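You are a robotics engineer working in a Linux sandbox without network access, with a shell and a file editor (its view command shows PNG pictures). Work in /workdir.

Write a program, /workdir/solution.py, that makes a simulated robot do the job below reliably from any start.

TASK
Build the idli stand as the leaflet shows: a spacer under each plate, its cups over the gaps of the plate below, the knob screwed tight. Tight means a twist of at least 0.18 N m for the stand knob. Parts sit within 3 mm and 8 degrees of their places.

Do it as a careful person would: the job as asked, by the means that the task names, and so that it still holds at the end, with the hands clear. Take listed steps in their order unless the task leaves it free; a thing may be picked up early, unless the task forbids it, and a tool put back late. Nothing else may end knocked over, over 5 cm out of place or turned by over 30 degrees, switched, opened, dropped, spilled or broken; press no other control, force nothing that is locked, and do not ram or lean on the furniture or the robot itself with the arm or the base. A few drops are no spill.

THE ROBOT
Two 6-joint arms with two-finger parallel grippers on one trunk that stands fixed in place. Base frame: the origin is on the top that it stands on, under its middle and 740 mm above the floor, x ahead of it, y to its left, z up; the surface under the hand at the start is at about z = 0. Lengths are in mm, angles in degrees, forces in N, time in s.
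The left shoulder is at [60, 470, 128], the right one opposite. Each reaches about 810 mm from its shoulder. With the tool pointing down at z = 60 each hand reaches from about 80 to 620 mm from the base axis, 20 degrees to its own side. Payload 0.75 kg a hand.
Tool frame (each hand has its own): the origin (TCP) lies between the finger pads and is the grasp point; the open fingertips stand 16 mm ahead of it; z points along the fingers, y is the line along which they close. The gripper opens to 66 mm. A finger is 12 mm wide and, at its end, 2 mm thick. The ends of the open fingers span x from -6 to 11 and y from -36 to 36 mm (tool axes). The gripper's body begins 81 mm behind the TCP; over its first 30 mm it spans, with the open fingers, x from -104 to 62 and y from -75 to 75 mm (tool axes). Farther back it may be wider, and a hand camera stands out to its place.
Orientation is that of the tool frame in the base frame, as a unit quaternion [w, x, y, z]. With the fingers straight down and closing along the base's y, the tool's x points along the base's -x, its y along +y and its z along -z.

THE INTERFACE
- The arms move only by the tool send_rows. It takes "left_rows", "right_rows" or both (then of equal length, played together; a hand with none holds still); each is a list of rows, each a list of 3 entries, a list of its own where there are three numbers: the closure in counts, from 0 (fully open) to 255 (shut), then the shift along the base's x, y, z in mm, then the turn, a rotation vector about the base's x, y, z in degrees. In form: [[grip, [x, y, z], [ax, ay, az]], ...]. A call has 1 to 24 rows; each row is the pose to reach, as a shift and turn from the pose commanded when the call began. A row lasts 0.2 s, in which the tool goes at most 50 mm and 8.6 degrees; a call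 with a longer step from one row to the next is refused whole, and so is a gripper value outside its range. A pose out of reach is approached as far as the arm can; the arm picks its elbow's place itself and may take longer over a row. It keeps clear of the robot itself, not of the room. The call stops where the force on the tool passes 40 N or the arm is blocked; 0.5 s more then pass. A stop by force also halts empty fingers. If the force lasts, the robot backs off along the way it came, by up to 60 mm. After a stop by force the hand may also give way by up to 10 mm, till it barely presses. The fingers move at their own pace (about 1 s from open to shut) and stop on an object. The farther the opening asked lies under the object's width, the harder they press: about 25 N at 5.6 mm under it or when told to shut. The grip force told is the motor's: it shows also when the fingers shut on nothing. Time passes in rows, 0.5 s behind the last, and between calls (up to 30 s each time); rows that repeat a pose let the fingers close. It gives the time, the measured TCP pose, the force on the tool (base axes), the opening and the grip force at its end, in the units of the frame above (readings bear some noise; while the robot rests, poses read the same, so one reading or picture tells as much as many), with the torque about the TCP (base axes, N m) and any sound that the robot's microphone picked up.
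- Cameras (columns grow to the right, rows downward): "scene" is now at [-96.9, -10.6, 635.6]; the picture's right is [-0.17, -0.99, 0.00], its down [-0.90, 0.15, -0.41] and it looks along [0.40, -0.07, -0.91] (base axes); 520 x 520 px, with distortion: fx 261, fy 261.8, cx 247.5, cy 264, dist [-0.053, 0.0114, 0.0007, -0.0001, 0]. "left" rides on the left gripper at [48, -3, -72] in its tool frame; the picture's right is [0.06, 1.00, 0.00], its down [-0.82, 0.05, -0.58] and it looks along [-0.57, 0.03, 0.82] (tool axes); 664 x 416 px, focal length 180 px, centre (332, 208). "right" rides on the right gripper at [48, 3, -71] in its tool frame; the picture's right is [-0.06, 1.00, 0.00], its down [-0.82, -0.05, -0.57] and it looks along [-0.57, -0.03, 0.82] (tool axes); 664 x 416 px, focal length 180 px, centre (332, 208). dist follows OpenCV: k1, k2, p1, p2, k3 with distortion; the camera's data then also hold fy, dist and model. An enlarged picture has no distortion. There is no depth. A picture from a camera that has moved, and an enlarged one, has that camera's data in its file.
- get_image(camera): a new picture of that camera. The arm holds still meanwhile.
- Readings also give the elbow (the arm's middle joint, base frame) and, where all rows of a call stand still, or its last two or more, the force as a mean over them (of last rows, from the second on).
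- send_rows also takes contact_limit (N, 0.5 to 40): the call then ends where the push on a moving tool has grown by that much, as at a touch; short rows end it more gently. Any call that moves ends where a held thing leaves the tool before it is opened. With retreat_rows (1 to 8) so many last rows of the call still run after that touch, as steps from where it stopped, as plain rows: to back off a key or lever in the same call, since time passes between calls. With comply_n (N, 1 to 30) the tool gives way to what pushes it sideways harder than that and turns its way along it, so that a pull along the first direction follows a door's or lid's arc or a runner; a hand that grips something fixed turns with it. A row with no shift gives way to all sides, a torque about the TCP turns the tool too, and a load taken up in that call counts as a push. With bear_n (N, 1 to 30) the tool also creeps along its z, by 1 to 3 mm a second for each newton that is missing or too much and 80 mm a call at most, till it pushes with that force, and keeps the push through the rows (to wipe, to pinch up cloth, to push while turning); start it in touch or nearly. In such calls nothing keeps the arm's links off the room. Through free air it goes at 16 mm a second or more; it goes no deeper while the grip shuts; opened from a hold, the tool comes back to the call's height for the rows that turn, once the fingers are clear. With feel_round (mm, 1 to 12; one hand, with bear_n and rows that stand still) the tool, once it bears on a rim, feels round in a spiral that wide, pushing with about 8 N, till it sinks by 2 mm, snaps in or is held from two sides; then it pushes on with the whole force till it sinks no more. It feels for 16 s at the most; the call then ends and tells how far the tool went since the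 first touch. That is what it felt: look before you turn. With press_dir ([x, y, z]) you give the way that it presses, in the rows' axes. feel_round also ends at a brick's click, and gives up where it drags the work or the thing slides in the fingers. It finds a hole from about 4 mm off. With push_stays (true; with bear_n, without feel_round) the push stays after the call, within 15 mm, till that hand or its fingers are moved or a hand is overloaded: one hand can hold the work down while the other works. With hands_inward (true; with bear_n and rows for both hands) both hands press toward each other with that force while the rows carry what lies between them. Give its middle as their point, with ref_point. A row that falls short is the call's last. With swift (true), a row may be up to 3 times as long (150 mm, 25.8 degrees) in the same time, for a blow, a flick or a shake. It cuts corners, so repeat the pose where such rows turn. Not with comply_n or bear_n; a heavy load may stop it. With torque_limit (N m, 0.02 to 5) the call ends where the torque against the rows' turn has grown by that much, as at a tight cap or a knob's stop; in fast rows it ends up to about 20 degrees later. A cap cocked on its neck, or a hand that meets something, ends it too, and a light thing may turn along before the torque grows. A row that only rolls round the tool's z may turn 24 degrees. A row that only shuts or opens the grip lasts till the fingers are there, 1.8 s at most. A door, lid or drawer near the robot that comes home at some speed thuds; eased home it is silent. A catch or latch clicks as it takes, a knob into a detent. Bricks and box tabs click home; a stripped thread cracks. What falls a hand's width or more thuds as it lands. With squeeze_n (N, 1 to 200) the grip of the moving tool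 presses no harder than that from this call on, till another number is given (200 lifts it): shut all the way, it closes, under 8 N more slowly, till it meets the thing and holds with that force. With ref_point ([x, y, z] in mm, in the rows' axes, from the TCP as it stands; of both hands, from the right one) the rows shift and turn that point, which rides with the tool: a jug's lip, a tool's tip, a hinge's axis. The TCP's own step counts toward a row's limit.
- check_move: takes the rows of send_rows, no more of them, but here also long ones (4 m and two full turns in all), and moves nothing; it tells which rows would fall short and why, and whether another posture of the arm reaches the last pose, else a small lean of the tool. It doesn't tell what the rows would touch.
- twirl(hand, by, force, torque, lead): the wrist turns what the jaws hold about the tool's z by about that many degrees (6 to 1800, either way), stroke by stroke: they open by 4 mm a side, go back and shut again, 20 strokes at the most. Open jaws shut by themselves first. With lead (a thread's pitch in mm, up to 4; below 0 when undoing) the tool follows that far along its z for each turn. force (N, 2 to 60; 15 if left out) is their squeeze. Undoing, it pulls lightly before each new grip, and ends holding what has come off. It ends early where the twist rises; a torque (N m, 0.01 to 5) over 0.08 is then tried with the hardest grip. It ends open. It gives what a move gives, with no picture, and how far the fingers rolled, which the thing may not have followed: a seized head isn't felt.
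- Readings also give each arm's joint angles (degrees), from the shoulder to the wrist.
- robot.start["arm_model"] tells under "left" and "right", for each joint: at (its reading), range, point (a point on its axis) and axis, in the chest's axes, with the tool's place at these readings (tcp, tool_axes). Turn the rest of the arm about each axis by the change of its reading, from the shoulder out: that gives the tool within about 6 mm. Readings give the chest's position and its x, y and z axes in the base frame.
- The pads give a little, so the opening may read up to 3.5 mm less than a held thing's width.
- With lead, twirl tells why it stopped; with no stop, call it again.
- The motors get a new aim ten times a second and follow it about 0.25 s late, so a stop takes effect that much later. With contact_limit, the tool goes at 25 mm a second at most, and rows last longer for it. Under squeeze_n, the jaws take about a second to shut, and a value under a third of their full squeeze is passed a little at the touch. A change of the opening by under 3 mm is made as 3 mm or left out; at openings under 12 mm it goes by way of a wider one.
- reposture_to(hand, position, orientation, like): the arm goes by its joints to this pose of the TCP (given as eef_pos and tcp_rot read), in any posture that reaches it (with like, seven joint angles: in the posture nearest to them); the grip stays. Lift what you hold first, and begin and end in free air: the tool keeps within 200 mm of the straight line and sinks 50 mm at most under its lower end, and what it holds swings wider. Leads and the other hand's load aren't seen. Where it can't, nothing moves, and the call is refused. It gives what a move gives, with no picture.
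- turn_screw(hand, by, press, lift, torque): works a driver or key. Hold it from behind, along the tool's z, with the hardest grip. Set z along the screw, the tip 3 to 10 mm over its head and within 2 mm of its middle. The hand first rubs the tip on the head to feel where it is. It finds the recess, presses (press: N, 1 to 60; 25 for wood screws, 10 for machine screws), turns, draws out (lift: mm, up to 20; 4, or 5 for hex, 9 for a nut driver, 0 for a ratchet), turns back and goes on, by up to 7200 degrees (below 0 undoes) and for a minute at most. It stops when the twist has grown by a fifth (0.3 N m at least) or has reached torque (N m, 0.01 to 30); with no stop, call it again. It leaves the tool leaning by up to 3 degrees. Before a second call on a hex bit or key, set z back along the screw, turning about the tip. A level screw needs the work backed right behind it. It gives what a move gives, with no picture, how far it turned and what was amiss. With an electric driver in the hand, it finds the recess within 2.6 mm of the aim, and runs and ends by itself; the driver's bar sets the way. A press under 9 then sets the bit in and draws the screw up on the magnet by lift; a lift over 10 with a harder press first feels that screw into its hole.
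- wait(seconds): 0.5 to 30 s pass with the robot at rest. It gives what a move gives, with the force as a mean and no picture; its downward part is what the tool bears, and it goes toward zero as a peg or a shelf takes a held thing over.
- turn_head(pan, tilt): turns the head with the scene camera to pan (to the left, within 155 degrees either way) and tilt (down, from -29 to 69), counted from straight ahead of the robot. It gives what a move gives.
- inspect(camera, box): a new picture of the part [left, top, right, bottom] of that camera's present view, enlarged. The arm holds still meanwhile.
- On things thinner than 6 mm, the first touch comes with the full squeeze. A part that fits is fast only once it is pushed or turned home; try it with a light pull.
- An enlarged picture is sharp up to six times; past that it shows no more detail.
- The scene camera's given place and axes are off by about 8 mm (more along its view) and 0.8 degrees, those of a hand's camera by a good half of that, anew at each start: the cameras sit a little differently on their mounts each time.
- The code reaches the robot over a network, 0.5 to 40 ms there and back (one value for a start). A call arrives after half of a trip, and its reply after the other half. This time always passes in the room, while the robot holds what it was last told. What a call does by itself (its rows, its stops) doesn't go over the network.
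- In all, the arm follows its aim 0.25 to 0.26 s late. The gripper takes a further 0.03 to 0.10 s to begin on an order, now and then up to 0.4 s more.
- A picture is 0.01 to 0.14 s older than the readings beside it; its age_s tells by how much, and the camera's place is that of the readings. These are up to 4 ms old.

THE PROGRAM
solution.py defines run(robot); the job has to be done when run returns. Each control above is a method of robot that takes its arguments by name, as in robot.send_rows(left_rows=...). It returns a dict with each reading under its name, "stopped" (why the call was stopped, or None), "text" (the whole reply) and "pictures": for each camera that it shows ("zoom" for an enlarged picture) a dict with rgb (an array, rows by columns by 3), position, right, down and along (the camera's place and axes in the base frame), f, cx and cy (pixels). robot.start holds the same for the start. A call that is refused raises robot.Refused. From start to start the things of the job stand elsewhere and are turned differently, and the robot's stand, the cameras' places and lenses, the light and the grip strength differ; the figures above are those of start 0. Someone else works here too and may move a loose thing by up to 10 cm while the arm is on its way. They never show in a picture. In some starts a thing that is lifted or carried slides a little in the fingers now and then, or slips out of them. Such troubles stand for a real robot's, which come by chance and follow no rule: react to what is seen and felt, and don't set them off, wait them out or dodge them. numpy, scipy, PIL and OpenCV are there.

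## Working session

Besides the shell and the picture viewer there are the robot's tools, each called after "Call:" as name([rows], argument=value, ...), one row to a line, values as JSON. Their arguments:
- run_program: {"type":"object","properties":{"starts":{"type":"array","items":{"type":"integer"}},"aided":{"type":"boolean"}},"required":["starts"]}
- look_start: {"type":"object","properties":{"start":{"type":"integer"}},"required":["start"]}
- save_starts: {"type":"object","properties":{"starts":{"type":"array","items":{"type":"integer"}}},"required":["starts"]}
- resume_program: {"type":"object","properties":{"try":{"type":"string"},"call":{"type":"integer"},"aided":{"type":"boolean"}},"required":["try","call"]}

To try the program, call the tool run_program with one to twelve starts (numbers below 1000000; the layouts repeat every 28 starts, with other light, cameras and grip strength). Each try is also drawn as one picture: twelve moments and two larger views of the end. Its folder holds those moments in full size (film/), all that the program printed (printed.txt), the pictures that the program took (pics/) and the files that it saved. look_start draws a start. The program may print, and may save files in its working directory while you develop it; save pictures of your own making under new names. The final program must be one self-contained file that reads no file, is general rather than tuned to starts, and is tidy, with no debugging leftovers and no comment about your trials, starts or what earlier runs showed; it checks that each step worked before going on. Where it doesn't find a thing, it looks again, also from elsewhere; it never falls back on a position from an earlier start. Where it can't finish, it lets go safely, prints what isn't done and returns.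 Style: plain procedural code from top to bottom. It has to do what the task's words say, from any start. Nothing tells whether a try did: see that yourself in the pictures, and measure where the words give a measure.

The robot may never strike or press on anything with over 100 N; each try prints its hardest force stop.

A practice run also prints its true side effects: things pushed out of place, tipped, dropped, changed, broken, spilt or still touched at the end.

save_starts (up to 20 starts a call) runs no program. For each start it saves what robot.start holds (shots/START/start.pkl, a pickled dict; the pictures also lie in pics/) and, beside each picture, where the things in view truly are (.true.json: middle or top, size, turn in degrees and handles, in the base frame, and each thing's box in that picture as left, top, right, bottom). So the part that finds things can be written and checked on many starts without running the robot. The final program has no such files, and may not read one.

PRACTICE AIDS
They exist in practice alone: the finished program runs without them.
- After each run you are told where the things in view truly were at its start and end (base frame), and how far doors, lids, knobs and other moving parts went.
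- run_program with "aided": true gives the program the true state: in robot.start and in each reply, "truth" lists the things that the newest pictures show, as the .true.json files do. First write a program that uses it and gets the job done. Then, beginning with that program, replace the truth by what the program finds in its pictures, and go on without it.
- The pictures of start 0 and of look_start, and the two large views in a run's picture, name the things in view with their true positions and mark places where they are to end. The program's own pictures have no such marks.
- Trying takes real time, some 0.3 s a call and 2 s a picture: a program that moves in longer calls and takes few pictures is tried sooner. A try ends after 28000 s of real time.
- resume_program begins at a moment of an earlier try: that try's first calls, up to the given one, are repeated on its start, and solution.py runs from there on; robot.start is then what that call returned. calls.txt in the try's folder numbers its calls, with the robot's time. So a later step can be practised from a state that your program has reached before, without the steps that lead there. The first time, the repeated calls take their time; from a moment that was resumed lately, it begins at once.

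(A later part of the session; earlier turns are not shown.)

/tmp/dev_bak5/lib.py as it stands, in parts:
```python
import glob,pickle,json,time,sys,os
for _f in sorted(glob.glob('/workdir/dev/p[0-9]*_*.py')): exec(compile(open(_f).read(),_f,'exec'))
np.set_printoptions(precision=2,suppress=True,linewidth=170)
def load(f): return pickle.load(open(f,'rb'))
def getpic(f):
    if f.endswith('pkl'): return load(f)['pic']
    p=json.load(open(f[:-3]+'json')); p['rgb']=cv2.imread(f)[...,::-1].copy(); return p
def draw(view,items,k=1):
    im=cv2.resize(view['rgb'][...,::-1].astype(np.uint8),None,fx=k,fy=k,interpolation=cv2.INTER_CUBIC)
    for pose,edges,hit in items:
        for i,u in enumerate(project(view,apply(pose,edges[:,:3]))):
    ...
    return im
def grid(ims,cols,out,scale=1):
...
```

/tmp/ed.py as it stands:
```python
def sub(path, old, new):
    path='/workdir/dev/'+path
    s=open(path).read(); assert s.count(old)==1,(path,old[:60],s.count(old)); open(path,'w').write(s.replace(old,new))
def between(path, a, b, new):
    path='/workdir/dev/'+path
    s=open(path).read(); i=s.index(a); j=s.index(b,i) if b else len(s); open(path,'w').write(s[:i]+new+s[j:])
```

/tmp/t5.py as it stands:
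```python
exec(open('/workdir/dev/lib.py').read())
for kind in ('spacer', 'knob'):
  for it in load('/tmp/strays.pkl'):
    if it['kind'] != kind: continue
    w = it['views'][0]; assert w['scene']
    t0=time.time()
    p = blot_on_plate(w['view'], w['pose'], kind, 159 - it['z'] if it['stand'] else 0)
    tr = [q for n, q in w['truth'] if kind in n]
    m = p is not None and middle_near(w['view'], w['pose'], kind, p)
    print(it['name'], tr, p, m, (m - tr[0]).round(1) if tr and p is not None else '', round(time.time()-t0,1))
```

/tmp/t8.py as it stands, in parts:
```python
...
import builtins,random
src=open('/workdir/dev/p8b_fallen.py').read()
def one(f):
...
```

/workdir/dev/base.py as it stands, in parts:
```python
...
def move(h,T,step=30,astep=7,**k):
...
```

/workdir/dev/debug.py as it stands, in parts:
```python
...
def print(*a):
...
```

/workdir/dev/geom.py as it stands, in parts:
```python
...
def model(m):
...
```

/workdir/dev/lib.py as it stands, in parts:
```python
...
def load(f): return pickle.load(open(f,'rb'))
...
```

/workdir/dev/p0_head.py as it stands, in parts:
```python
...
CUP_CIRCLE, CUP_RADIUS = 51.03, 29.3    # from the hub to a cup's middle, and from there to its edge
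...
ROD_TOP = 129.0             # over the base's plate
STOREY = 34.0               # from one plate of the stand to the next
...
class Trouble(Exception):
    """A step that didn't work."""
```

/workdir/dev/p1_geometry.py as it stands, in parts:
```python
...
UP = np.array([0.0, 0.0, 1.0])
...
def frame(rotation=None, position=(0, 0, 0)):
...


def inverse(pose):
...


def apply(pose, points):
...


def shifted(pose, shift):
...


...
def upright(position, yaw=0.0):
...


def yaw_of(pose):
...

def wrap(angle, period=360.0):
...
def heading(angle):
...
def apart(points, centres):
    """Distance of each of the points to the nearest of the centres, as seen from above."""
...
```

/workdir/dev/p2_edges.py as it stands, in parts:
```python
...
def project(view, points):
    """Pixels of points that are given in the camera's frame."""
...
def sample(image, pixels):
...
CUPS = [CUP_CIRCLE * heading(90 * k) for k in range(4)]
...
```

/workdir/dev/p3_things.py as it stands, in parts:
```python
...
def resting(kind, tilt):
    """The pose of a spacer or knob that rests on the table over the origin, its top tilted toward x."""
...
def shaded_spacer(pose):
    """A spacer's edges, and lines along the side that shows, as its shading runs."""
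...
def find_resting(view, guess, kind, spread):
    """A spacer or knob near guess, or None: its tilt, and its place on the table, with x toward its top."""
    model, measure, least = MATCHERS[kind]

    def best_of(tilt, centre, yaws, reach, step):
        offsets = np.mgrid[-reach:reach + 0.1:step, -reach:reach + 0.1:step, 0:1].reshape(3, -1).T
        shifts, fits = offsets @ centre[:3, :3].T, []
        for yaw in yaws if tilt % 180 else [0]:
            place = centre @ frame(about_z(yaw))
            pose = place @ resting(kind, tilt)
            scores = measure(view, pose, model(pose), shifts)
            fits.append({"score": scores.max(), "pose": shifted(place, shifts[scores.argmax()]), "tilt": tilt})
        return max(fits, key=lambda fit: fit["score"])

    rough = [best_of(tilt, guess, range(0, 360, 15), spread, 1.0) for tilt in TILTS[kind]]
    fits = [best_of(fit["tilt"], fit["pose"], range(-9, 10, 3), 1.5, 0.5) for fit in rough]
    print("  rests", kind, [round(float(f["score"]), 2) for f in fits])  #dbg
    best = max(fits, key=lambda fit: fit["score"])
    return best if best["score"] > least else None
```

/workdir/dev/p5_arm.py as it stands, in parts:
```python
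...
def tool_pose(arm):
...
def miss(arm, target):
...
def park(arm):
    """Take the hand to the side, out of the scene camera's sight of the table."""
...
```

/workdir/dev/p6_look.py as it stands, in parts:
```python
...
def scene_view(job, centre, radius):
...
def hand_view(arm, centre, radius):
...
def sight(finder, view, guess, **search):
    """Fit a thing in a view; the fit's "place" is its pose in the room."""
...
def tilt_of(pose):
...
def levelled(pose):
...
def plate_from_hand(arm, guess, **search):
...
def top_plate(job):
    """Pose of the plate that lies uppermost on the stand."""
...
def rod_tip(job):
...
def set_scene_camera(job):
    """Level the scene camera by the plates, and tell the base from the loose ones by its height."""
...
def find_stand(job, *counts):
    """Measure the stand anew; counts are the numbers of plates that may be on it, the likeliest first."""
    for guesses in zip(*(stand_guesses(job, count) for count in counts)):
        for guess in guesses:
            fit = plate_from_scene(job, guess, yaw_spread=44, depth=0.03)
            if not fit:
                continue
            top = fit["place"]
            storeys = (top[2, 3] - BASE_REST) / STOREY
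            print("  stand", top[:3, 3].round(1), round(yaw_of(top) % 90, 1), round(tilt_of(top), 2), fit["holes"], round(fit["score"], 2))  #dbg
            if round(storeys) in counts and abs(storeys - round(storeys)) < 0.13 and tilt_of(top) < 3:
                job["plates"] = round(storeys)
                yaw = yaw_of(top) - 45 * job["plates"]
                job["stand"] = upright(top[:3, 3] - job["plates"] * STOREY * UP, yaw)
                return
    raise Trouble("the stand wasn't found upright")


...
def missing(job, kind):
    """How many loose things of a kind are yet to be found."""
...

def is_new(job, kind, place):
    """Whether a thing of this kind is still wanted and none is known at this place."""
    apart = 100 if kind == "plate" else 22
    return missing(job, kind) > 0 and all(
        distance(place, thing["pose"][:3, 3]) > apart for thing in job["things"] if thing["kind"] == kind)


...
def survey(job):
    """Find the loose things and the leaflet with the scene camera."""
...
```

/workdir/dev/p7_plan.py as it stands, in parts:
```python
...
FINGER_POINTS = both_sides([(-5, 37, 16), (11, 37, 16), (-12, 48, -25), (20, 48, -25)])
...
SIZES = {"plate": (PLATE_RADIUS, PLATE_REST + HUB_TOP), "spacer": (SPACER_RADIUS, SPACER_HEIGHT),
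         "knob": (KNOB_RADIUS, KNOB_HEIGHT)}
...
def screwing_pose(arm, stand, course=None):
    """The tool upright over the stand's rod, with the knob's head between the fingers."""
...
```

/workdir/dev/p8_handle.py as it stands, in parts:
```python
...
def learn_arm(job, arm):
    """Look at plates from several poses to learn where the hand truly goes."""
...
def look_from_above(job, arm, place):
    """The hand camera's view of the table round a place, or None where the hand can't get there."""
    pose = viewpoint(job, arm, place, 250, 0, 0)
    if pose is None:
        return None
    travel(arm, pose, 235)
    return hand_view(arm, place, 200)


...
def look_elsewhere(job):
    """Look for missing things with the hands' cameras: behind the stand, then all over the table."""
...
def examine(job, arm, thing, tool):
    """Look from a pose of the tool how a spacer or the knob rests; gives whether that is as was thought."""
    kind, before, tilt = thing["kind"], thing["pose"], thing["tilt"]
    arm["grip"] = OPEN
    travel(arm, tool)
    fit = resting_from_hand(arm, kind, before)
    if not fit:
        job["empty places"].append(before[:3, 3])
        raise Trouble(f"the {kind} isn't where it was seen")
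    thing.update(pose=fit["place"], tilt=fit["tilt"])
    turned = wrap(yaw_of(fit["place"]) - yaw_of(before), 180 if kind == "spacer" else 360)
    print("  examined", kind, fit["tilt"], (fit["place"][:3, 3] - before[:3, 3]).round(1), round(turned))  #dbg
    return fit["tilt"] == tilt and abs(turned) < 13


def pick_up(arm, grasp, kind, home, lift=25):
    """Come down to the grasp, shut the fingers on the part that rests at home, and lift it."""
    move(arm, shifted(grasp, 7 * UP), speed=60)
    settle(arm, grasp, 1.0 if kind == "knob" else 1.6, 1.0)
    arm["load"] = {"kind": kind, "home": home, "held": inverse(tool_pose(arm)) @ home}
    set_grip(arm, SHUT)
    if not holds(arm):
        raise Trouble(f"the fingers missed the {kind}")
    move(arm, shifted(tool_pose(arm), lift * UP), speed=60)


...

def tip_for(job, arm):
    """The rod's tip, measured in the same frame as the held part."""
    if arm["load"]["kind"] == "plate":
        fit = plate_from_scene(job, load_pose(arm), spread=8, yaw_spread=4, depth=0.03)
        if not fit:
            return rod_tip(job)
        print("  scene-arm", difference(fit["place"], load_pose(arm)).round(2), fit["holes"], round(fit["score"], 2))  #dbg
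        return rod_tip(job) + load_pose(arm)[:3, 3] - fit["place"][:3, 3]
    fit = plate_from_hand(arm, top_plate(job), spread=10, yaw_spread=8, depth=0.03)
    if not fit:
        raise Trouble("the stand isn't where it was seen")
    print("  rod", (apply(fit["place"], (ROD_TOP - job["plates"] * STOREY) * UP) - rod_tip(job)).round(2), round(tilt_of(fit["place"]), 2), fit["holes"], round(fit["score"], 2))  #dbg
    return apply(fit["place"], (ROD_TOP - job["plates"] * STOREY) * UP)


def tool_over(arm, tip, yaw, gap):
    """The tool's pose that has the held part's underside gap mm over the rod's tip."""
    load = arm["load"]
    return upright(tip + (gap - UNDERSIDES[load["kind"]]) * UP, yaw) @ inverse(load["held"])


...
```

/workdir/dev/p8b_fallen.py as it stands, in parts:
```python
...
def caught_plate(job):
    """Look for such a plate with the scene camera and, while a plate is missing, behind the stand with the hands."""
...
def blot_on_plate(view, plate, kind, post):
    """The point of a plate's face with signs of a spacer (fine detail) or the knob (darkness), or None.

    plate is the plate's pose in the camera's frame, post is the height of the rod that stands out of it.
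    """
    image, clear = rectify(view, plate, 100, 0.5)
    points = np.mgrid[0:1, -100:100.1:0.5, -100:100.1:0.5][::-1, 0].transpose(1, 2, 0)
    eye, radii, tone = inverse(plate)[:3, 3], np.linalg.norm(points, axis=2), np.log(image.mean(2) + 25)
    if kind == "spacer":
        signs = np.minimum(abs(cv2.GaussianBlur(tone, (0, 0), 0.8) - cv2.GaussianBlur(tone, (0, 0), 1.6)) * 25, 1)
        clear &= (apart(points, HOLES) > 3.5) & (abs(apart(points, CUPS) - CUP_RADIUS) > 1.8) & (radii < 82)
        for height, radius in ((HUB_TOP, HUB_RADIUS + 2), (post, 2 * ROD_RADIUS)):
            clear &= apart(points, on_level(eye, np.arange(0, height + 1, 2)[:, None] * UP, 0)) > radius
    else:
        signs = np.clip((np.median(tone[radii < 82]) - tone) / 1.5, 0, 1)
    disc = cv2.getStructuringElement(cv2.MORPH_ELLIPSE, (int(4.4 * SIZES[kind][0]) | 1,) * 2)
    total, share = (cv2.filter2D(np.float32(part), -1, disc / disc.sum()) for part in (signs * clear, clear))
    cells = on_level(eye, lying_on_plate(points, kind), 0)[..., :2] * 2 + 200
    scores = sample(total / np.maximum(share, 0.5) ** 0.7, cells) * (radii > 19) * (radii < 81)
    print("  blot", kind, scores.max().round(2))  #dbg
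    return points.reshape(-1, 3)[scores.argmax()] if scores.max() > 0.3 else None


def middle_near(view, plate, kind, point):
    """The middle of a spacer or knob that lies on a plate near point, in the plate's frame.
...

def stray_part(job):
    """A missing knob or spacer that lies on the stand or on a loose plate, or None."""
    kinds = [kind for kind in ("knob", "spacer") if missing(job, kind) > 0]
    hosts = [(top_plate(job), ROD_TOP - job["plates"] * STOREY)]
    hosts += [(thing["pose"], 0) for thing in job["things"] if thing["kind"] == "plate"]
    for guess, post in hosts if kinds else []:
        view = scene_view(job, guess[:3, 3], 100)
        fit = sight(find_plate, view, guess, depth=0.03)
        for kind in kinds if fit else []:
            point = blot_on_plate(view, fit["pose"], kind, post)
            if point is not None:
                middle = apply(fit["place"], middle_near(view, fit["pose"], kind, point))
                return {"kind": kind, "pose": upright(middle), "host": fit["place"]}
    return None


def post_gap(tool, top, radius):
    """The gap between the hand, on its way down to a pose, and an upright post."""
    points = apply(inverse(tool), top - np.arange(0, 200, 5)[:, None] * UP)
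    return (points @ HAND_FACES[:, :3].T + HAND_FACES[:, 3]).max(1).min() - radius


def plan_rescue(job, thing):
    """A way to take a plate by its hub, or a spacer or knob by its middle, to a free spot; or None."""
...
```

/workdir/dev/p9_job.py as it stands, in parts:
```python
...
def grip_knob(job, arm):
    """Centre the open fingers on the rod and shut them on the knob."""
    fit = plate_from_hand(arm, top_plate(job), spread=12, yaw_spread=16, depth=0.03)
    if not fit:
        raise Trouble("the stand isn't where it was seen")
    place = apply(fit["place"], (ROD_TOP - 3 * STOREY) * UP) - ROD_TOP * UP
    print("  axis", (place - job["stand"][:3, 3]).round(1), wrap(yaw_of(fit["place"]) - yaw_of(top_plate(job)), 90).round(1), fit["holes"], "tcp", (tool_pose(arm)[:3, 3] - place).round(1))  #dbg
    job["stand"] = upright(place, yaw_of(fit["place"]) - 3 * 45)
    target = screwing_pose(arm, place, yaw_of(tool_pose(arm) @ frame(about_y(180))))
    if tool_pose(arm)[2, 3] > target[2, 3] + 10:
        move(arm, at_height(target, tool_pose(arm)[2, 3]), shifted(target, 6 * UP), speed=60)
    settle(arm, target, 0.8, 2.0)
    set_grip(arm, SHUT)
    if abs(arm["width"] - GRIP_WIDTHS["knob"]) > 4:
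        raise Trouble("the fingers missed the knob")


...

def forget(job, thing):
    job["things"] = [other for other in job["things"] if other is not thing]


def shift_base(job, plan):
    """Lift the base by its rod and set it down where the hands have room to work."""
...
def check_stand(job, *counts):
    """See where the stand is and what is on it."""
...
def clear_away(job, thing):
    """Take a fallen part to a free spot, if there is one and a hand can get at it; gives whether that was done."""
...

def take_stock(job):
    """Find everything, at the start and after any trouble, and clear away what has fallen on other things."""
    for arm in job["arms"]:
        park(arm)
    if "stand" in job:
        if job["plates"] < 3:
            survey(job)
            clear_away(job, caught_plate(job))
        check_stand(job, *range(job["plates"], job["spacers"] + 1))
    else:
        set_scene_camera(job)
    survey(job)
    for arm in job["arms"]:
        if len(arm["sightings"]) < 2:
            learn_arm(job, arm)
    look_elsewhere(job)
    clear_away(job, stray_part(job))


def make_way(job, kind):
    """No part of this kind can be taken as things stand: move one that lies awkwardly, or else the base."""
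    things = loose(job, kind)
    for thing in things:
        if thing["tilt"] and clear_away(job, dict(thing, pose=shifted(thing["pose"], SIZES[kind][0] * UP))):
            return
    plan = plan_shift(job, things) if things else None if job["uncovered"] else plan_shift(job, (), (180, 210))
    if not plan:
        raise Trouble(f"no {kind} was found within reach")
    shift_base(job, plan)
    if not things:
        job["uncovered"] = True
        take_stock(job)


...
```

View /tmp/o.png

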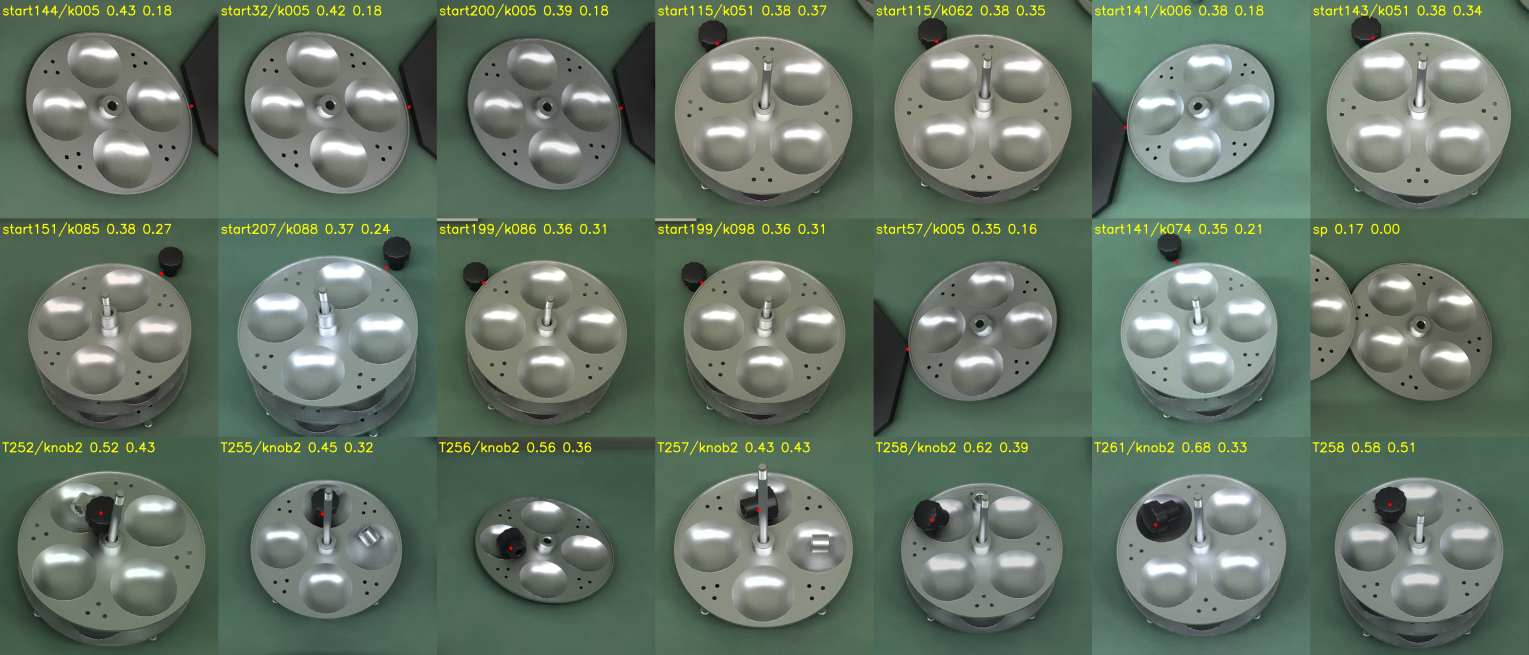

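```bash
cd /workdir && cat > /tmp/e5.py <<'E'
exec(open('/tmp/ed.py').read())
sub('p8b_fallen.py', " & (abs(apart(points, CUPS) - CUP_RADIUS) > 1.8) & (radii < 82)\n", " & (abs(apart(points, CUPS) - CUP_RADIUS) > 1.8)\n")
sub('p8b_fallen.py', '''np.log(image.mean(2) + 25)
    if kind == "spacer":''', '''np.log(image.mean(2) + 25)
    clear &= radii < 82
    if kind == "spacer":''')
sub('p8b_fallen.py', "np.median(tone[radii < 82])", "np.median(tone[clear])")
E
python3 /tmp/e5.py; python3 /tmp/t8.py | cut -c1-500; python3 /tmp/t5.py | grep -A1 "blot knob" | tr '\n' ' '
python3 - <<'E'
exec(open('/workdir/dev/lib.py').read())
out=[]
for f in sorted(glob.glob('runs/0[23]*/k*_resting.pkl')):
    d=load(f); fit=d['fit']
    if not fit or d['search']['kind']!='spacer': continue
    v=d['view']; v['rgb']=v['rgb'].astype(np.float32)
    pose=fit['pose']@resting('spacer',fit['tilt']); pts=apply(pose,shaded_spacer(pose)[:,:3])
    g=np.median(sample(v['rgb'],project(v,pts)[None])[0].mean(1)); bg=np.median(v['rgb'].mean(2))
    out.append((round(g/bg,2),round(float(fit['score']),2),fit['tilt'],round(fit['pose'][2,3]),f[5:]))
out.sort(); print(len(out)); print(out[:40])
E
```

```text
580
0 154 [0.11 0.13 0.15 0.16] [0.19 0.22 0.25 0.37]
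20 86 [0.14 0.15 0.16 0.16] [0.18 0.2  0.21 0.23]
50 114 [0.12 0.14 0.16 0.18] [0.17 0.19 0.2  0.2 ]
90 123 [0.11 0.12 0.14 0.14] [0.17 0.18 0.2  0.2 ]
120 103 [0.55 0.58 0.59 0.59] [0.33 0.42 0.5  0.5 ]
[('030_start199/k078_plate.pkl', 64, 0.18000000715255737), ('026_start115/k026_plate.pkl', 31, 0.1599999964237213), ('026_start115/k036_plate.pkl', 30, 0.1599999964237213), ('026_start90/k066_plate.pkl', 64, 0.1599999964237213), ('027_start143/k026_plate.pkl', 29, 0.1599999964237213), ('030_start199/k033_plate.pkl', 29, 0.1599999964237213), ('030_start207/k005_plate.pkl', 13, 0.1599999964237213), ('026_start115/k006_plate.pkl', 12, 0.15000000596046448), ('026_start115/k043_plate.pkl', 31, 0.1500
[('030_start199/k030_plate.pkl', 12, 0.3700000047683716), ('027_start146/k005_plate.pkl', 12, 0.25999999046325684), ('027_start144/k057_plate.pkl', 12, 0.25), ('027_start149/k038_plate.pkl', 12, 0.25), ('026_start32/k032_plate.pkl', 13, 0.23999999463558197), ('027_start145/k005_plate.pkl', 12, 0.23999999463558197), ('030_start203/k058_plate.pkl', 12, 0.23999999463558197), ('026_start57/k005_plate.pkl', 12, 0.23000000417232513), ('026_start61/k006_plate.pkl', 12, 0.23000000417232513), ('026_start
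  blot knob 0.52 252/knob2 [array([20.69, -4.59, 14.  ])] [28. -8.  0.] [28.   -8.   12.17] [ 7.3 -3.4 -1.8] 1.3   blot knob 0.13 254/knob2 [] None False  0.0   blot knob 0.45 255/knob2 [array([47.98,  1.74,  7.  ])] [36.5  5.   0. ] [43.57  4.12  6.33] [-4.4  2.4 -0.7] 1.2   blot knob 0.56 256/knob2 [array([-10.12,  40.81,   8.  ])] [-17.  43.   0.] [-10.82  42.12   7.65] [-0.7  1.3 -0.3] 1.3   blot knob 0.43 257/knob2 [array([42.  ,  5.01,  7.  ])] [36.  5.  0.] [39.53  5.    6.86] [-2.5 -0.  -0.1] 1.3   blot knob 0.62 258/knob2 [array([-9.37, 61.72,  3.  ])] [-15.  59.   0.] [-13.23  63.42   9.05] [-3.9  1.7  6. ] 1.3   blot knob 0.14 260/knob2 [] None False  0.1   blot knob 0.68 261/knob2 [array([ 0.04, 54.67,  2.  ])] [-14.   48.5   0. ] [-14.    52.03   7.32] [-14.   -2.6   5.3] 1.3 260
[(np.float32(0.24), 0.44, 90, 346, '034_start258/k194_resting.pkl'), (np.float32(0.24), 0.45, 90, 346, '034_start258/k124_resting.pkl'), (np.float32(0.24), 0.45, 90, 349, '034_start258/k219_resting.pkl'), (np.float32(0.24), 0.46, 90, 347, '034_start258/k243_resting.pkl'), (np.float32(0.24), 0.47, 90, 344, '034_start258/k170_resting.pkl'), (np.float32(0.25), 0.45, 90, 348, '034_start258/k146_resting.pkl'), (np.float32(0.76), 0.76, 90, 117, '031_start232/k049_resting.pkl'), (np.float32(0.78), 0.67, 0, 144, '033_start234/k051_resting.pkl'), (np.float32(0.78), 0.7, 0, 121, '033_start231/k024_resting.pkl'), (np.float32(0.8), 0.54, 90, 167, '029_start169/k067_resting.pkl'), (np.float32(0.8), 0.61, 0, 146, '029_start174/k095_resting.pkl'), (np.float32(0.8), 0.63, 0, 140, '031_start227/k027_resting.pkl'), (np.float32(0.8), 0.7, 0, 141, '029_start178/k035_resting.pkl'), (np.float32(0.81), 0.58, 90, 145, '031_start232/k048_resting.pkl'), (np.float32(0.81), 0.64, 0, 151, '031_start229/k078_resting.pkl'),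 (np.float32(0.81), 0.66, 0, 152, '030_start206/k051_resting.pkl'), (np.float32(0.81), 0.66, 0, 156, '030_start205/k035_resting.pkl'), (np.float32(0.81), 0.67, 0, 149, '033_start234/k024_resting.pkl'), (np.float32(0.81), 0.68, 0, 149, '031_start234/k024_resting.pkl'), (np.float32(0.81), 0.68, 0, 164, '030_start197/k078_resting.pkl'), (np.float32(0.81), 0.7, 0, 156, '034_start262/k104_resting.pkl'), (np.float32(0.81), 0.71, 0, 169, '034_start263/k135_resting.pkl'), (np.float32(0.81), 0.72, 0, 139, '033_start224/k051_resting.pkl'), (np.float32(0.81), 0.73, 0, 164, '029_start179/k095_resting.pkl'), (np.float32(0.82), 0.67, 0, 153, '034_start262/k152_resting.pkl'), (np.float32(0.82), 0.67, 0, 161, '029_start176/k092_resting.pkl'), (np.float32(0.82), 0.68, 0, 159, '030_start206/k024_resting.pkl'), (np.float32(0.82), 0.7, 0, 149, '033_start228/k101_resting.pkl'), (np.float32(0.82), 0.71, 0, 128, '032_start259/k024_resting.pkl'), (np.float32(0.82), 0.73, 0, 146, '031_start230/k051_resting.pkl'), (np.float32(0.83), 0.61, 0, 155, '030_start204/k078_resting.pkl'), (np.float32(0.83), 0.63, 0, 157, '030_start201/k051_resting.pkl'), (np.float32(0.83), 0.65, 0, 153, '031_start227/k060_resting.pkl'), (np.float32(0.83), 0.66, 0, 145, '031_start234/k051_resting.pkl'), (np.float32(0.83), 0.66, 0, 168, '034_start263/k108_resting.pkl'), (np.float32(0.83), 0.67, 0, 153, '029_start179/k038_resting.pkl'), (np.float32(0.83), 0.68, 0, 153, '034_start261/k051_resting.pkl'), (np.float32(0.83), 0.68, 0, 159, '034_start263/k081_resting.pkl'), (np.float32(0.83), 0.68, 0, 167, '030_start205/k089_resting.pkl'), (np.float32(0.83), 0.69, 0, 159, '033_start225/k150_resting.pkl')]
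```

```bash
cd /workdir && cat > /tmp/e6.py <<'E'
exec(open('/tmp/ed.py').read())
sub('p8_handle.py', '''    """The hand camera's view of the table round a place, or None where the hand can't get there."""
''', '''    """The hand camera's view round a place, cut off at the fingertips; None where the hand can't get there."""
''')
sub('p8_handle.py', '''    return hand_view(arm, place, 200)
''', '''    view = hand_view(arm, place, 200)
    fingers = project(view, apply(inverse(arm["mount"]), FINGER_POINTS))
    return dict(view, rgb=view["rgb"][:int(fingers[:, 1].min())])
''')
sub('p3_things.py', '''    return best if best["score"] > least else None
''', '''    middle = apply(best["pose"] @ resting(kind, best["tilt"]), model(np.eye(4) @ best["pose"])[:, :3])
    return best if best["score"] > least else None
''') if 0 else None
sub('p3_things.py', '''    best = max(fits, key=lambda fit: fit["score"])
    return best if best["score"] > least else None
''', '''    best = max(fits, key=lambda fit: fit["score"])
    pose = best["pose"] @ resting(kind, best["tilt"])
    greys = sample(view["rgb"], project(view, apply(pose, model(pose)[:, :3]))[None])
    too_dark = kind == "spacer" and np.median(greys) < 0.5 * np.median(view["rgb"])
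    return best if best["score"] > least and not too_dark else None
''')
sub('p8_handle.py', '''        job["empty places"].append(before[:3, 3])
''', '''        forget(job, thing)
        job["empty places"].append(before[:3, 3])
''')
sub('p9_job.py', '''def forget(job, thing):
    job["things"] = [other for other in job["things"] if other is not thing]


''', '')
sub('p6_look.py', '''def is_new(job, kind, place):''', '''def forget(job, thing):
    job["things"] = [other for other in job["things"] if other is not thing]


def is_new(job, kind, place):''')
sub('p6_look.py', "and tilt_of(top) < 3:", "and tilt_of(top) < 6:")
sub('p8_handle.py', '''    move(arm, shifted(grasp, 7 * UP), speed=60)
''', '''    move(arm, shifted(grasp, 7 * UP), speed=60)
    print("  above", miss(arm, grasp).round(1))  #dbg
    if miss(arm, grasp)[2] < -14:
        raise Trouble(f"something holds the hand off the {kind}")
''')
between('p8_handle.py', '''    fit = plate_from_hand(arm, top_plate(job), spread=10, yaw_spread=8, depth=0.03)''', 'def tool_over', '''    return tip_from_hand(job, arm, 10, 8)[:3, 3]


''')
sub('p8_handle.py', '''def tip_for(job, arm):''', '''def tip_from_hand(job, arm, spread, yaw_spread):
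    """The rod's tip by the hand's camera, turned as the top plate is, which may hang askew on the rod."""
    fit = plate_from_hand(arm, top_plate(job), spread=spread, yaw_spread=yaw_spread, depth=0.03)
    if not fit:
        raise Trouble("the stand isn't where it was seen")
    top = fit["place"] if tilt_of(fit["place"]) < 1.5 else levelled(fit["place"])
    print("  rod", (apply(top, (ROD_TOP - job["plates"] * STOREY) * UP) - rod_tip(job)).round(2), round(tilt_of(fit["place"]), 2), fit["holes"], round(fit["score"], 2))  #dbg
    return top @ frame(position=(ROD_TOP - job["plates"] * STOREY) * UP)


def tip_for(job, arm):''')
between('p8_handle.py', '''    fit = plate_from_hand(arm, top_plate(job), spread=12, yaw_spread=16, depth=0.03)''', '''    target = screwing_pose(arm, place, yaw_of''', '''    tip = tip_from_hand(job, arm, 12, 16)
    place = tip[:3, 3] - ROD_TOP * UP
    print("  axis", (place - job["stand"][:3, 3]).round(1), wrap(yaw_of(tip) - yaw_of(top_plate(job)), 90).round(1), "tcp", (tool_pose(arm)[:3, 3] - place).round(1))  #dbg
    job["stand"] = upright(place, yaw_of(tip) - 3 * 45)
''')
between('p8b_fallen.py', 'def stray_part(job):', 'def post_gap', '''def stray_part(job):
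    """The knob or a spacer that lies on the stand or, where one is missing, on a loose plate; or None."""
    kinds = [kind for kind, wanted in (("knob", job["knob"] == "loose"), ("spacer", job["spacers"] < 3)) if wanted]
    hosts = [(top_plate(job), ROD_TOP - job["plates"] * STOREY)] if kinds else []
    if any(missing(job, kind) > 0 for kind in kinds):
        hosts += [(thing["pose"], 0) for thing in job["things"] if thing["kind"] == "plate"]
    for guess, post in hosts:
        view = scene_view(job, guess[:3, 3], 100)
        fit = sight(find_plate, view, guess, depth=0.03)
        for kind in kinds if fit else []:
            point = blot_on_plate(view, fit["pose"], kind, post)
            if point is not None:
                middle = apply(fit["place"], middle_near(view, fit["pose"], kind, point))
                return {"kind": kind, "pose": upright(middle), "host": fit["place"]}
    return None


''')
between('p9_job.py', 'def take_stock(job):', 'def make_way', '''def tidy_up(job):
    """After trouble: see what is on the stand, and clear away what has fallen on or against other things."""
    if job["plates"] < 3:
        survey(job)
        clear_away(job, caught_plate(job))
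    check_stand(job, *range(job["plates"], job["spacers"] + 1))
    survey(job)
    if clear_away(job, stray_part(job)):
        check_stand(job, job["plates"])


def take_stock(job):
    """Find everything, at the start and after any trouble."""
    for arm in job["arms"]:
        park(arm)
    if "stand" in job:
        tidy_up(job)
    else:
        set_scene_camera(job)
        survey(job)
    for arm in job["arms"]:
        if len(arm["sightings"]) < 2:
            learn_arm(job, arm)
    look_elsewhere(job)


''')
E
python3 /tmp/e6.py && python3 build.py && grep -h "  rod " runs/03[03]*/log.txt | awk '{print $(NF-2)}' | sort -n | tail -5 | tr '\n' ' '
cat > /tmp/t10.py <<'E'
exec(open('/workdir/dev/lib.py').read())
import builtins
def one(f):
    globals()['print']=lambda *a: None
    js=sorted(glob.glob(f+'/c*.job'),key=lambda s:int(s.split('/c')[-1][:-4])); rows=[]
    for n in range(4):
        job=[j for j in map(load,js) if j['plates']==n and j['spacers']==n and j['knob']=='loose'][-1]
        host=top_plate(job); row=''
        for kind in ('spacer','knob') if n<3 else ('knob',):
            row+=kind[0]+':'
            for r in (27,51):
                for a in range(0,360,45):
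                    p=host[:3,3]+r*heading(a)+(SIZES[kind][0]-(10 if r>40 else 0))*UP
                    row+='.' if plan_rescue(job,{'kind':kind,'pose':upright(p),'host':host}) else 'X'
                row+=' '
        rows.append(row)
    return f[9:]+' '+str(host[:2,3].round())+' '+'| '.join(rows)
from multiprocessing import Pool
with Pool(2) as p:
    for r in p.map(one,[f for f in sorted(glob.glob('runs/030*')) if '206' not in f]): builtins.print(r)
E
time python3 /tmp/t10.py
```

```text
start196 [204. -78.] s:..XXXXX. ....X... k:..XXXXX. ....X... | s:..XXXXX. ....X... k:..XXXXX. ....X... | s:...XX... ....X... k:...XX... ....X... | k:...XX... ........ 
start197 [222.  44.] s:..XXXXX. ....X... k:..XXXXX. ....X... | s:..XXXXX. ....X... k:..XXXXX. ....X... | s:....XX.. ....X... k:....X... ....X... | k:....X... ........ 
start198 [314. -47.] s:.XX.XXX. ........ k:.XX.XXX. ........ | s:.XX.XXX. ........ k:.XX.XXX. ........ | s:........ ........ k:........ ........ | k:........ ........ 
start199 [200. -52.] s:..XXXXX. ....X... k:..XXXXX. ....X... | s:..XXXXX. ....X... k:..XXXXX. ....X... | s:...XXX.. ....X... k:...XX... ....X... | k:...XX... ........ 
start200 [193. -62.] s:..XXXXX. ....X... k:..XXXXX. ....X... | s:..XXXXX. ....X... k:..XXXXX. ....X... | s:...XXX.. ....X... k:...XX... ....X... | k:...XX... ....X... 
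start201 [254.   7.] s:..XXXXX. ....X... k:..XXXXX. ........ | s:..XXXXX. ........ k:..XXXXX. ........ | s:....X... ........ k:....X... ........ | k:........ ........ 
start202 [216. -38.] s:..XXXXXX ....X... k:..XXXXXX ....X... | s:..XXXXX. ....X... k:..XXXXX. ....X... | s:...XXX.. ....X... k:....X... ....X... | k:....X... ........ 
start203 [368.  66.] s:..XXX.XX ........ k:..XXX.XX ........ | s:..XXX.XX ........ k:..XXX.XX ........ | s:.......X ........ k:........ ........ | k:........ ........ 
start204 [189.  -3.] s:..XXXXX. ....X... k:..XXXXXX ....X... | s:..XXXXX. ....X... k:..XXXXXX ....X... | s:...XXX.. ....X... k:...XXX.. ....X... | k:...XXX.. ....X... 
start205 [192.   9.] s:..XXXXX. ....X... k:..XXXXX. ....X... | s:..XXXXX. ....X... k:..XXXXX. ....X... | s:...XXX.. ....X... k:...XXX.. ....X... | k:...XXX.. ....X... 
start207 [268.  56.] s:..XXXXXX ....X... k:..XXXXXX ........ | s:..XXXXXX ........ k:..XXXXXX ........ | s:....X... ........ k:....X... ........ | k:........ ........ Traceback (most recent call last):
  File "/tmp/e6.py", line 58, in <module>
    between('p8_handle.py', '''    fit = plate_from_hand(arm, top_plate(job), spread=12, yaw_spread=16, depth=0.03)''', '''    target = screwing_pose(arm, place, yaw_of''', '''    tip = tip_from_hand(job, arm, 12, 16)
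    ~~~~~~~^^^^^^^^^^^^^^^^^^^^^^^^^^^^^^^^^^^^^^^^^^^^^^^^^^^^^^^^^^^^^^^^^^^^^^^^^^^^^^^^^^^^^^^^^^^^^^^^^^^^^^^^^^^^^^^^^^^^^^^^^^^^^^^^^^^^^^^^^^^^^^^^^^^^^^^^^^^^^^^^^^^^^^^^^^^^^^^^^^^^^^^^^^^^^^^^^^^^^^^^^^^^^^
        place = tip[:3, 3] - ROD_TOP * UP
        ^^^^^^^^^^^^^^^^^^^^^^^^^^^^^^^^^
        print("  axis", (place - job["stand"][:3, 3]).round(1), wrap(yaw_of(tip) - yaw_of(top_plate(job)), 90).round(1), "tcp", (tool_pose(arm)[:3, 3] - place).round(1))  #dbg
        ^^^^^^^^^^^^^^^^^^^^^^^^^^^^^^^^^^^^^^^^^^^^^^^^^^^^^^^^^^^^^^^^^^^^^^^^^^^^^^^^^^^^^^^^^^^^^^^^^^^^^^^^^^^^^^^^^^^^^^^^^^^^^^^^^^^^^^^^^^^^^^^^^^^^^^^^^^^^^^^^^^^^^^^
        job["stand"] = upright(place, yaw_of(tip) - 3 * 45)
        ^^^^^^^^^^^^^^^^^^^^^^^^^^^^^^^^^^^^^^^^^^^^^^^^^^^
    ''')
    ^^^^
  File "<string>", line 6, in between
ValueError: substring not found

real	1m47.733s
user	3m13.273s
sys	0m0.326s
```

```bash
cd /workdir; cat /tmp/e6.py; cat /tmp/ed.py; wc -l dev/*.py
```

```text
exec(open('/tmp/ed.py').read())
sub('p8_handle.py', '''    """The hand camera's view of the table round a place, or None where the hand can't get there."""
''', '''    """The hand camera's view round a place, cut off at the fingertips; None where the hand can't get there."""
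''')
sub('p8_handle.py', '''    return hand_view(arm, place, 200)
''', '''    view = hand_view(arm, place, 200)
    fingers = project(view, apply(inverse(arm["mount"]), FINGER_POINTS))
    return dict(view, rgb=view["rgb"][:int(fingers[:, 1].min())])
''')
sub('p3_things.py', '''    return best if best["score"] > least else None
''', '''    middle = apply(best["pose"] @ resting(kind, best["tilt"]), model(np.eye(4) @ best["pose"])[:, :3])
    return best if best["score"] > least else None
''') if 0 else None
sub('p3_things.py', '''    best = max(fits, key=lambda fit: fit["score"])
    return best if best["score"] > least else None
''', '''    best = max(fits, key=lambda fit: fit["score"])
    pose = best["pose"] @ resting(kind, best["tilt"])
    greys = sample(view["rgb"], project(view, apply(pose, model(pose)[:, :3]))[None])
    too_dark = kind == "spacer" and np.median(greys) < 0.5 * np.median(view["rgb"])
    return best if best["score"] > least and not too_dark else None
''')
sub('p8_handle.py', '''        job["empty places"].append(before[:3, 3])
''', '''        forget(job, thing)
        job["empty places"].append(before[:3, 3])
''')
sub('p9_job.py', '''def forget(job, thing):
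    job["things"] = [other for other in job["things"] if other is not thing]


''', '')
sub('p6_look.py', '''def is_new(job, kind, place):''', '''def forget(job, thing):
    job["things"] = [other for other in job["things"] if other is not thing]


def is_new(job, kind, place):''')
sub('p6_look.py', "and tilt_of(top) < 3:", "and tilt_of(top) < 6:")
sub('p8_handle.py', '''    move(arm, shifted(grasp, 7 * UP), speed=60)
''', '''    move(arm, shifted(grasp, 7 * UP), speed=60)
    print("  above", miss(arm, grasp).round(1))  #dbg
    if miss(arm, grasp)[2] < -14:
        raise Trouble(f"something holds the hand off the {kind}")
''')
between('p8_handle.py', '''    fit = plate_from_hand(arm, top_plate(job), spread=10, yaw_spread=8, depth=0.03)''', 'def tool_over', '''    return tip_from_hand(job, arm, 10, 8)[:3, 3]


''')
sub('p8_handle.py', '''def tip_for(job, arm):''', '''def tip_from_hand(job, arm, spread, yaw_spread):
    """The rod's tip by the hand's camera, turned as the top plate is, which may hang askew on the rod."""
    fit = plate_from_hand(arm, top_plate(job), spread=spread, yaw_spread=yaw_spread, depth=0.03)
    if not fit:
        raise Trouble("the stand isn't where it was seen")
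    top = fit["place"] if tilt_of(fit["place"]) < 1.5 else levelled(fit["place"])
    print("  rod", (apply(top, (ROD_TOP - job["plates"] * STOREY) * UP) - rod_tip(job)).round(2), round(tilt_of(fit["place"]), 2), fit["holes"], round(fit["score"], 2))  #dbg
    return top @ frame(position=(ROD_TOP - job["plates"] * STOREY) * UP)


def tip_for(job, arm):''')
between('p8_handle.py', '''    fit = plate_from_hand(arm, top_plate(job), spread=12, yaw_spread=16, depth=0.03)''', '''    target = screwing_pose(arm, place, yaw_of''', '''    tip = tip_from_hand(job, arm, 12, 16)
    place = tip[:3, 3] - ROD_TOP * UP
    print("  axis", (place - job["stand"][:3, 3]).round(1), wrap(yaw_of(tip) - yaw_of(top_plate(job)), 90).round(1), "tcp", (tool_pose(arm)[:3, 3] - place).round(1))  #dbg
    job["stand"] = upright(place, yaw_of(tip) - 3 * 45)
''')
between('p8b_fallen.py', 'def stray_part(job):', 'def post_gap', '''def stray_part(job):
    """The knob or a spacer that lies on the stand or, where one is missing, on a loose plate; or None."""
    kinds = [kind for kind, wanted in (("knob", job["knob"] == "loose"), ("spacer", job["spacers"] < 3)) if wanted]
    hosts = [(top_plate(job), ROD_TOP - job["plates"] * STOREY)] if kinds else []
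    if any(missing(job, kind) > 0 for kind in kinds):
        hosts += [(thing["pose"], 0) for thing in job["things"] if thing["kind"] == "plate"]
    for guess, post in hosts:
        view = scene_view(job, guess[:3, 3], 100)
        fit = sight(find_plate, view, guess, depth=0.03)
        for kind in kinds if fit else []:
            point = blot_on_plate(view, fit["pose"], kind, post)
            if point is not None:
                middle = apply(fit["place"], middle_near(view, fit["pose"], kind, point))
                return {"kind": kind, "pose": upright(middle), "host": fit["place"]}
    return None


''')
between('p9_job.py', 'def take_stock(job):', 'def make_way', '''def tidy_up(job):
    """After trouble: see what is on the stand, and clear away what has fallen on or against other things."""
    if job["plates"] < 3:
        survey(job)
        clear_away(job, caught_plate(job))
    check_stand(job, *range(job["plates"], job["spacers"] + 1))
    survey(job)
    if clear_away(job, stray_part(job)):
        check_stand(job, job["plates"])


def take_stock(job):
    """Find everything, at the start and after any trouble."""
    for arm in job["arms"]:
        park(arm)
    if "stand" in job:
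        tidy_up(job)
    else:
        set_scene_camera(job)
        survey(job)
    for arm in job["arms"]:
        if len(arm["sightings"]) < 2:
            learn_arm(job, arm)
    look_elsewhere(job)


''')
def sub(path, old, new):
    path='/workdir/dev/'+path
    s=open(path).read(); assert s.count(old)==1,(path,old[:60],s.count(old)); open(path,'w').write(s.replace(old,new))
def between(path, a, b, new):
    path='/workdir/dev/'+path
    s=open(path).read(); i=s.index(a); j=s.index(b,i) if b else len(s); open(path,'w').write(s[:i]+new+s[j:])
    46 dev/base.py
    29 dev/cal.py
    31 dev/cal2.py
    33 dev/debug.py
    55 dev/drop.py
    72 dev/geom.py
    18 dev/lib.py
    43 dev/p0_head.py
    98 dev/p1_geometry.py
   202 dev/p2_edges.py
   191 dev/p3_things.py
   101 dev/p4_map.py
   225 dev/p5_arm.py
   260 dev/p6_look.py
   231 dev/p7_plan.py
   267 dev/p8_handle.py
   195 dev/p8b_fallen.py
   294 dev/p9_job.py
    22 dev/rect.py
    22 dev/x1.py
    14 dev/x10.py
    23 dev/x11.py
    13 dev/x12.py
    17 dev/x13.py
    31 dev/x2.py
    47 dev/x3.py
    32 dev/x4.py
     5 dev/x5.py
     5 dev/x6.py
     8 dev/x7.py
    19 dev/x8.py
    64 dev/x9.py
  2713 total
```

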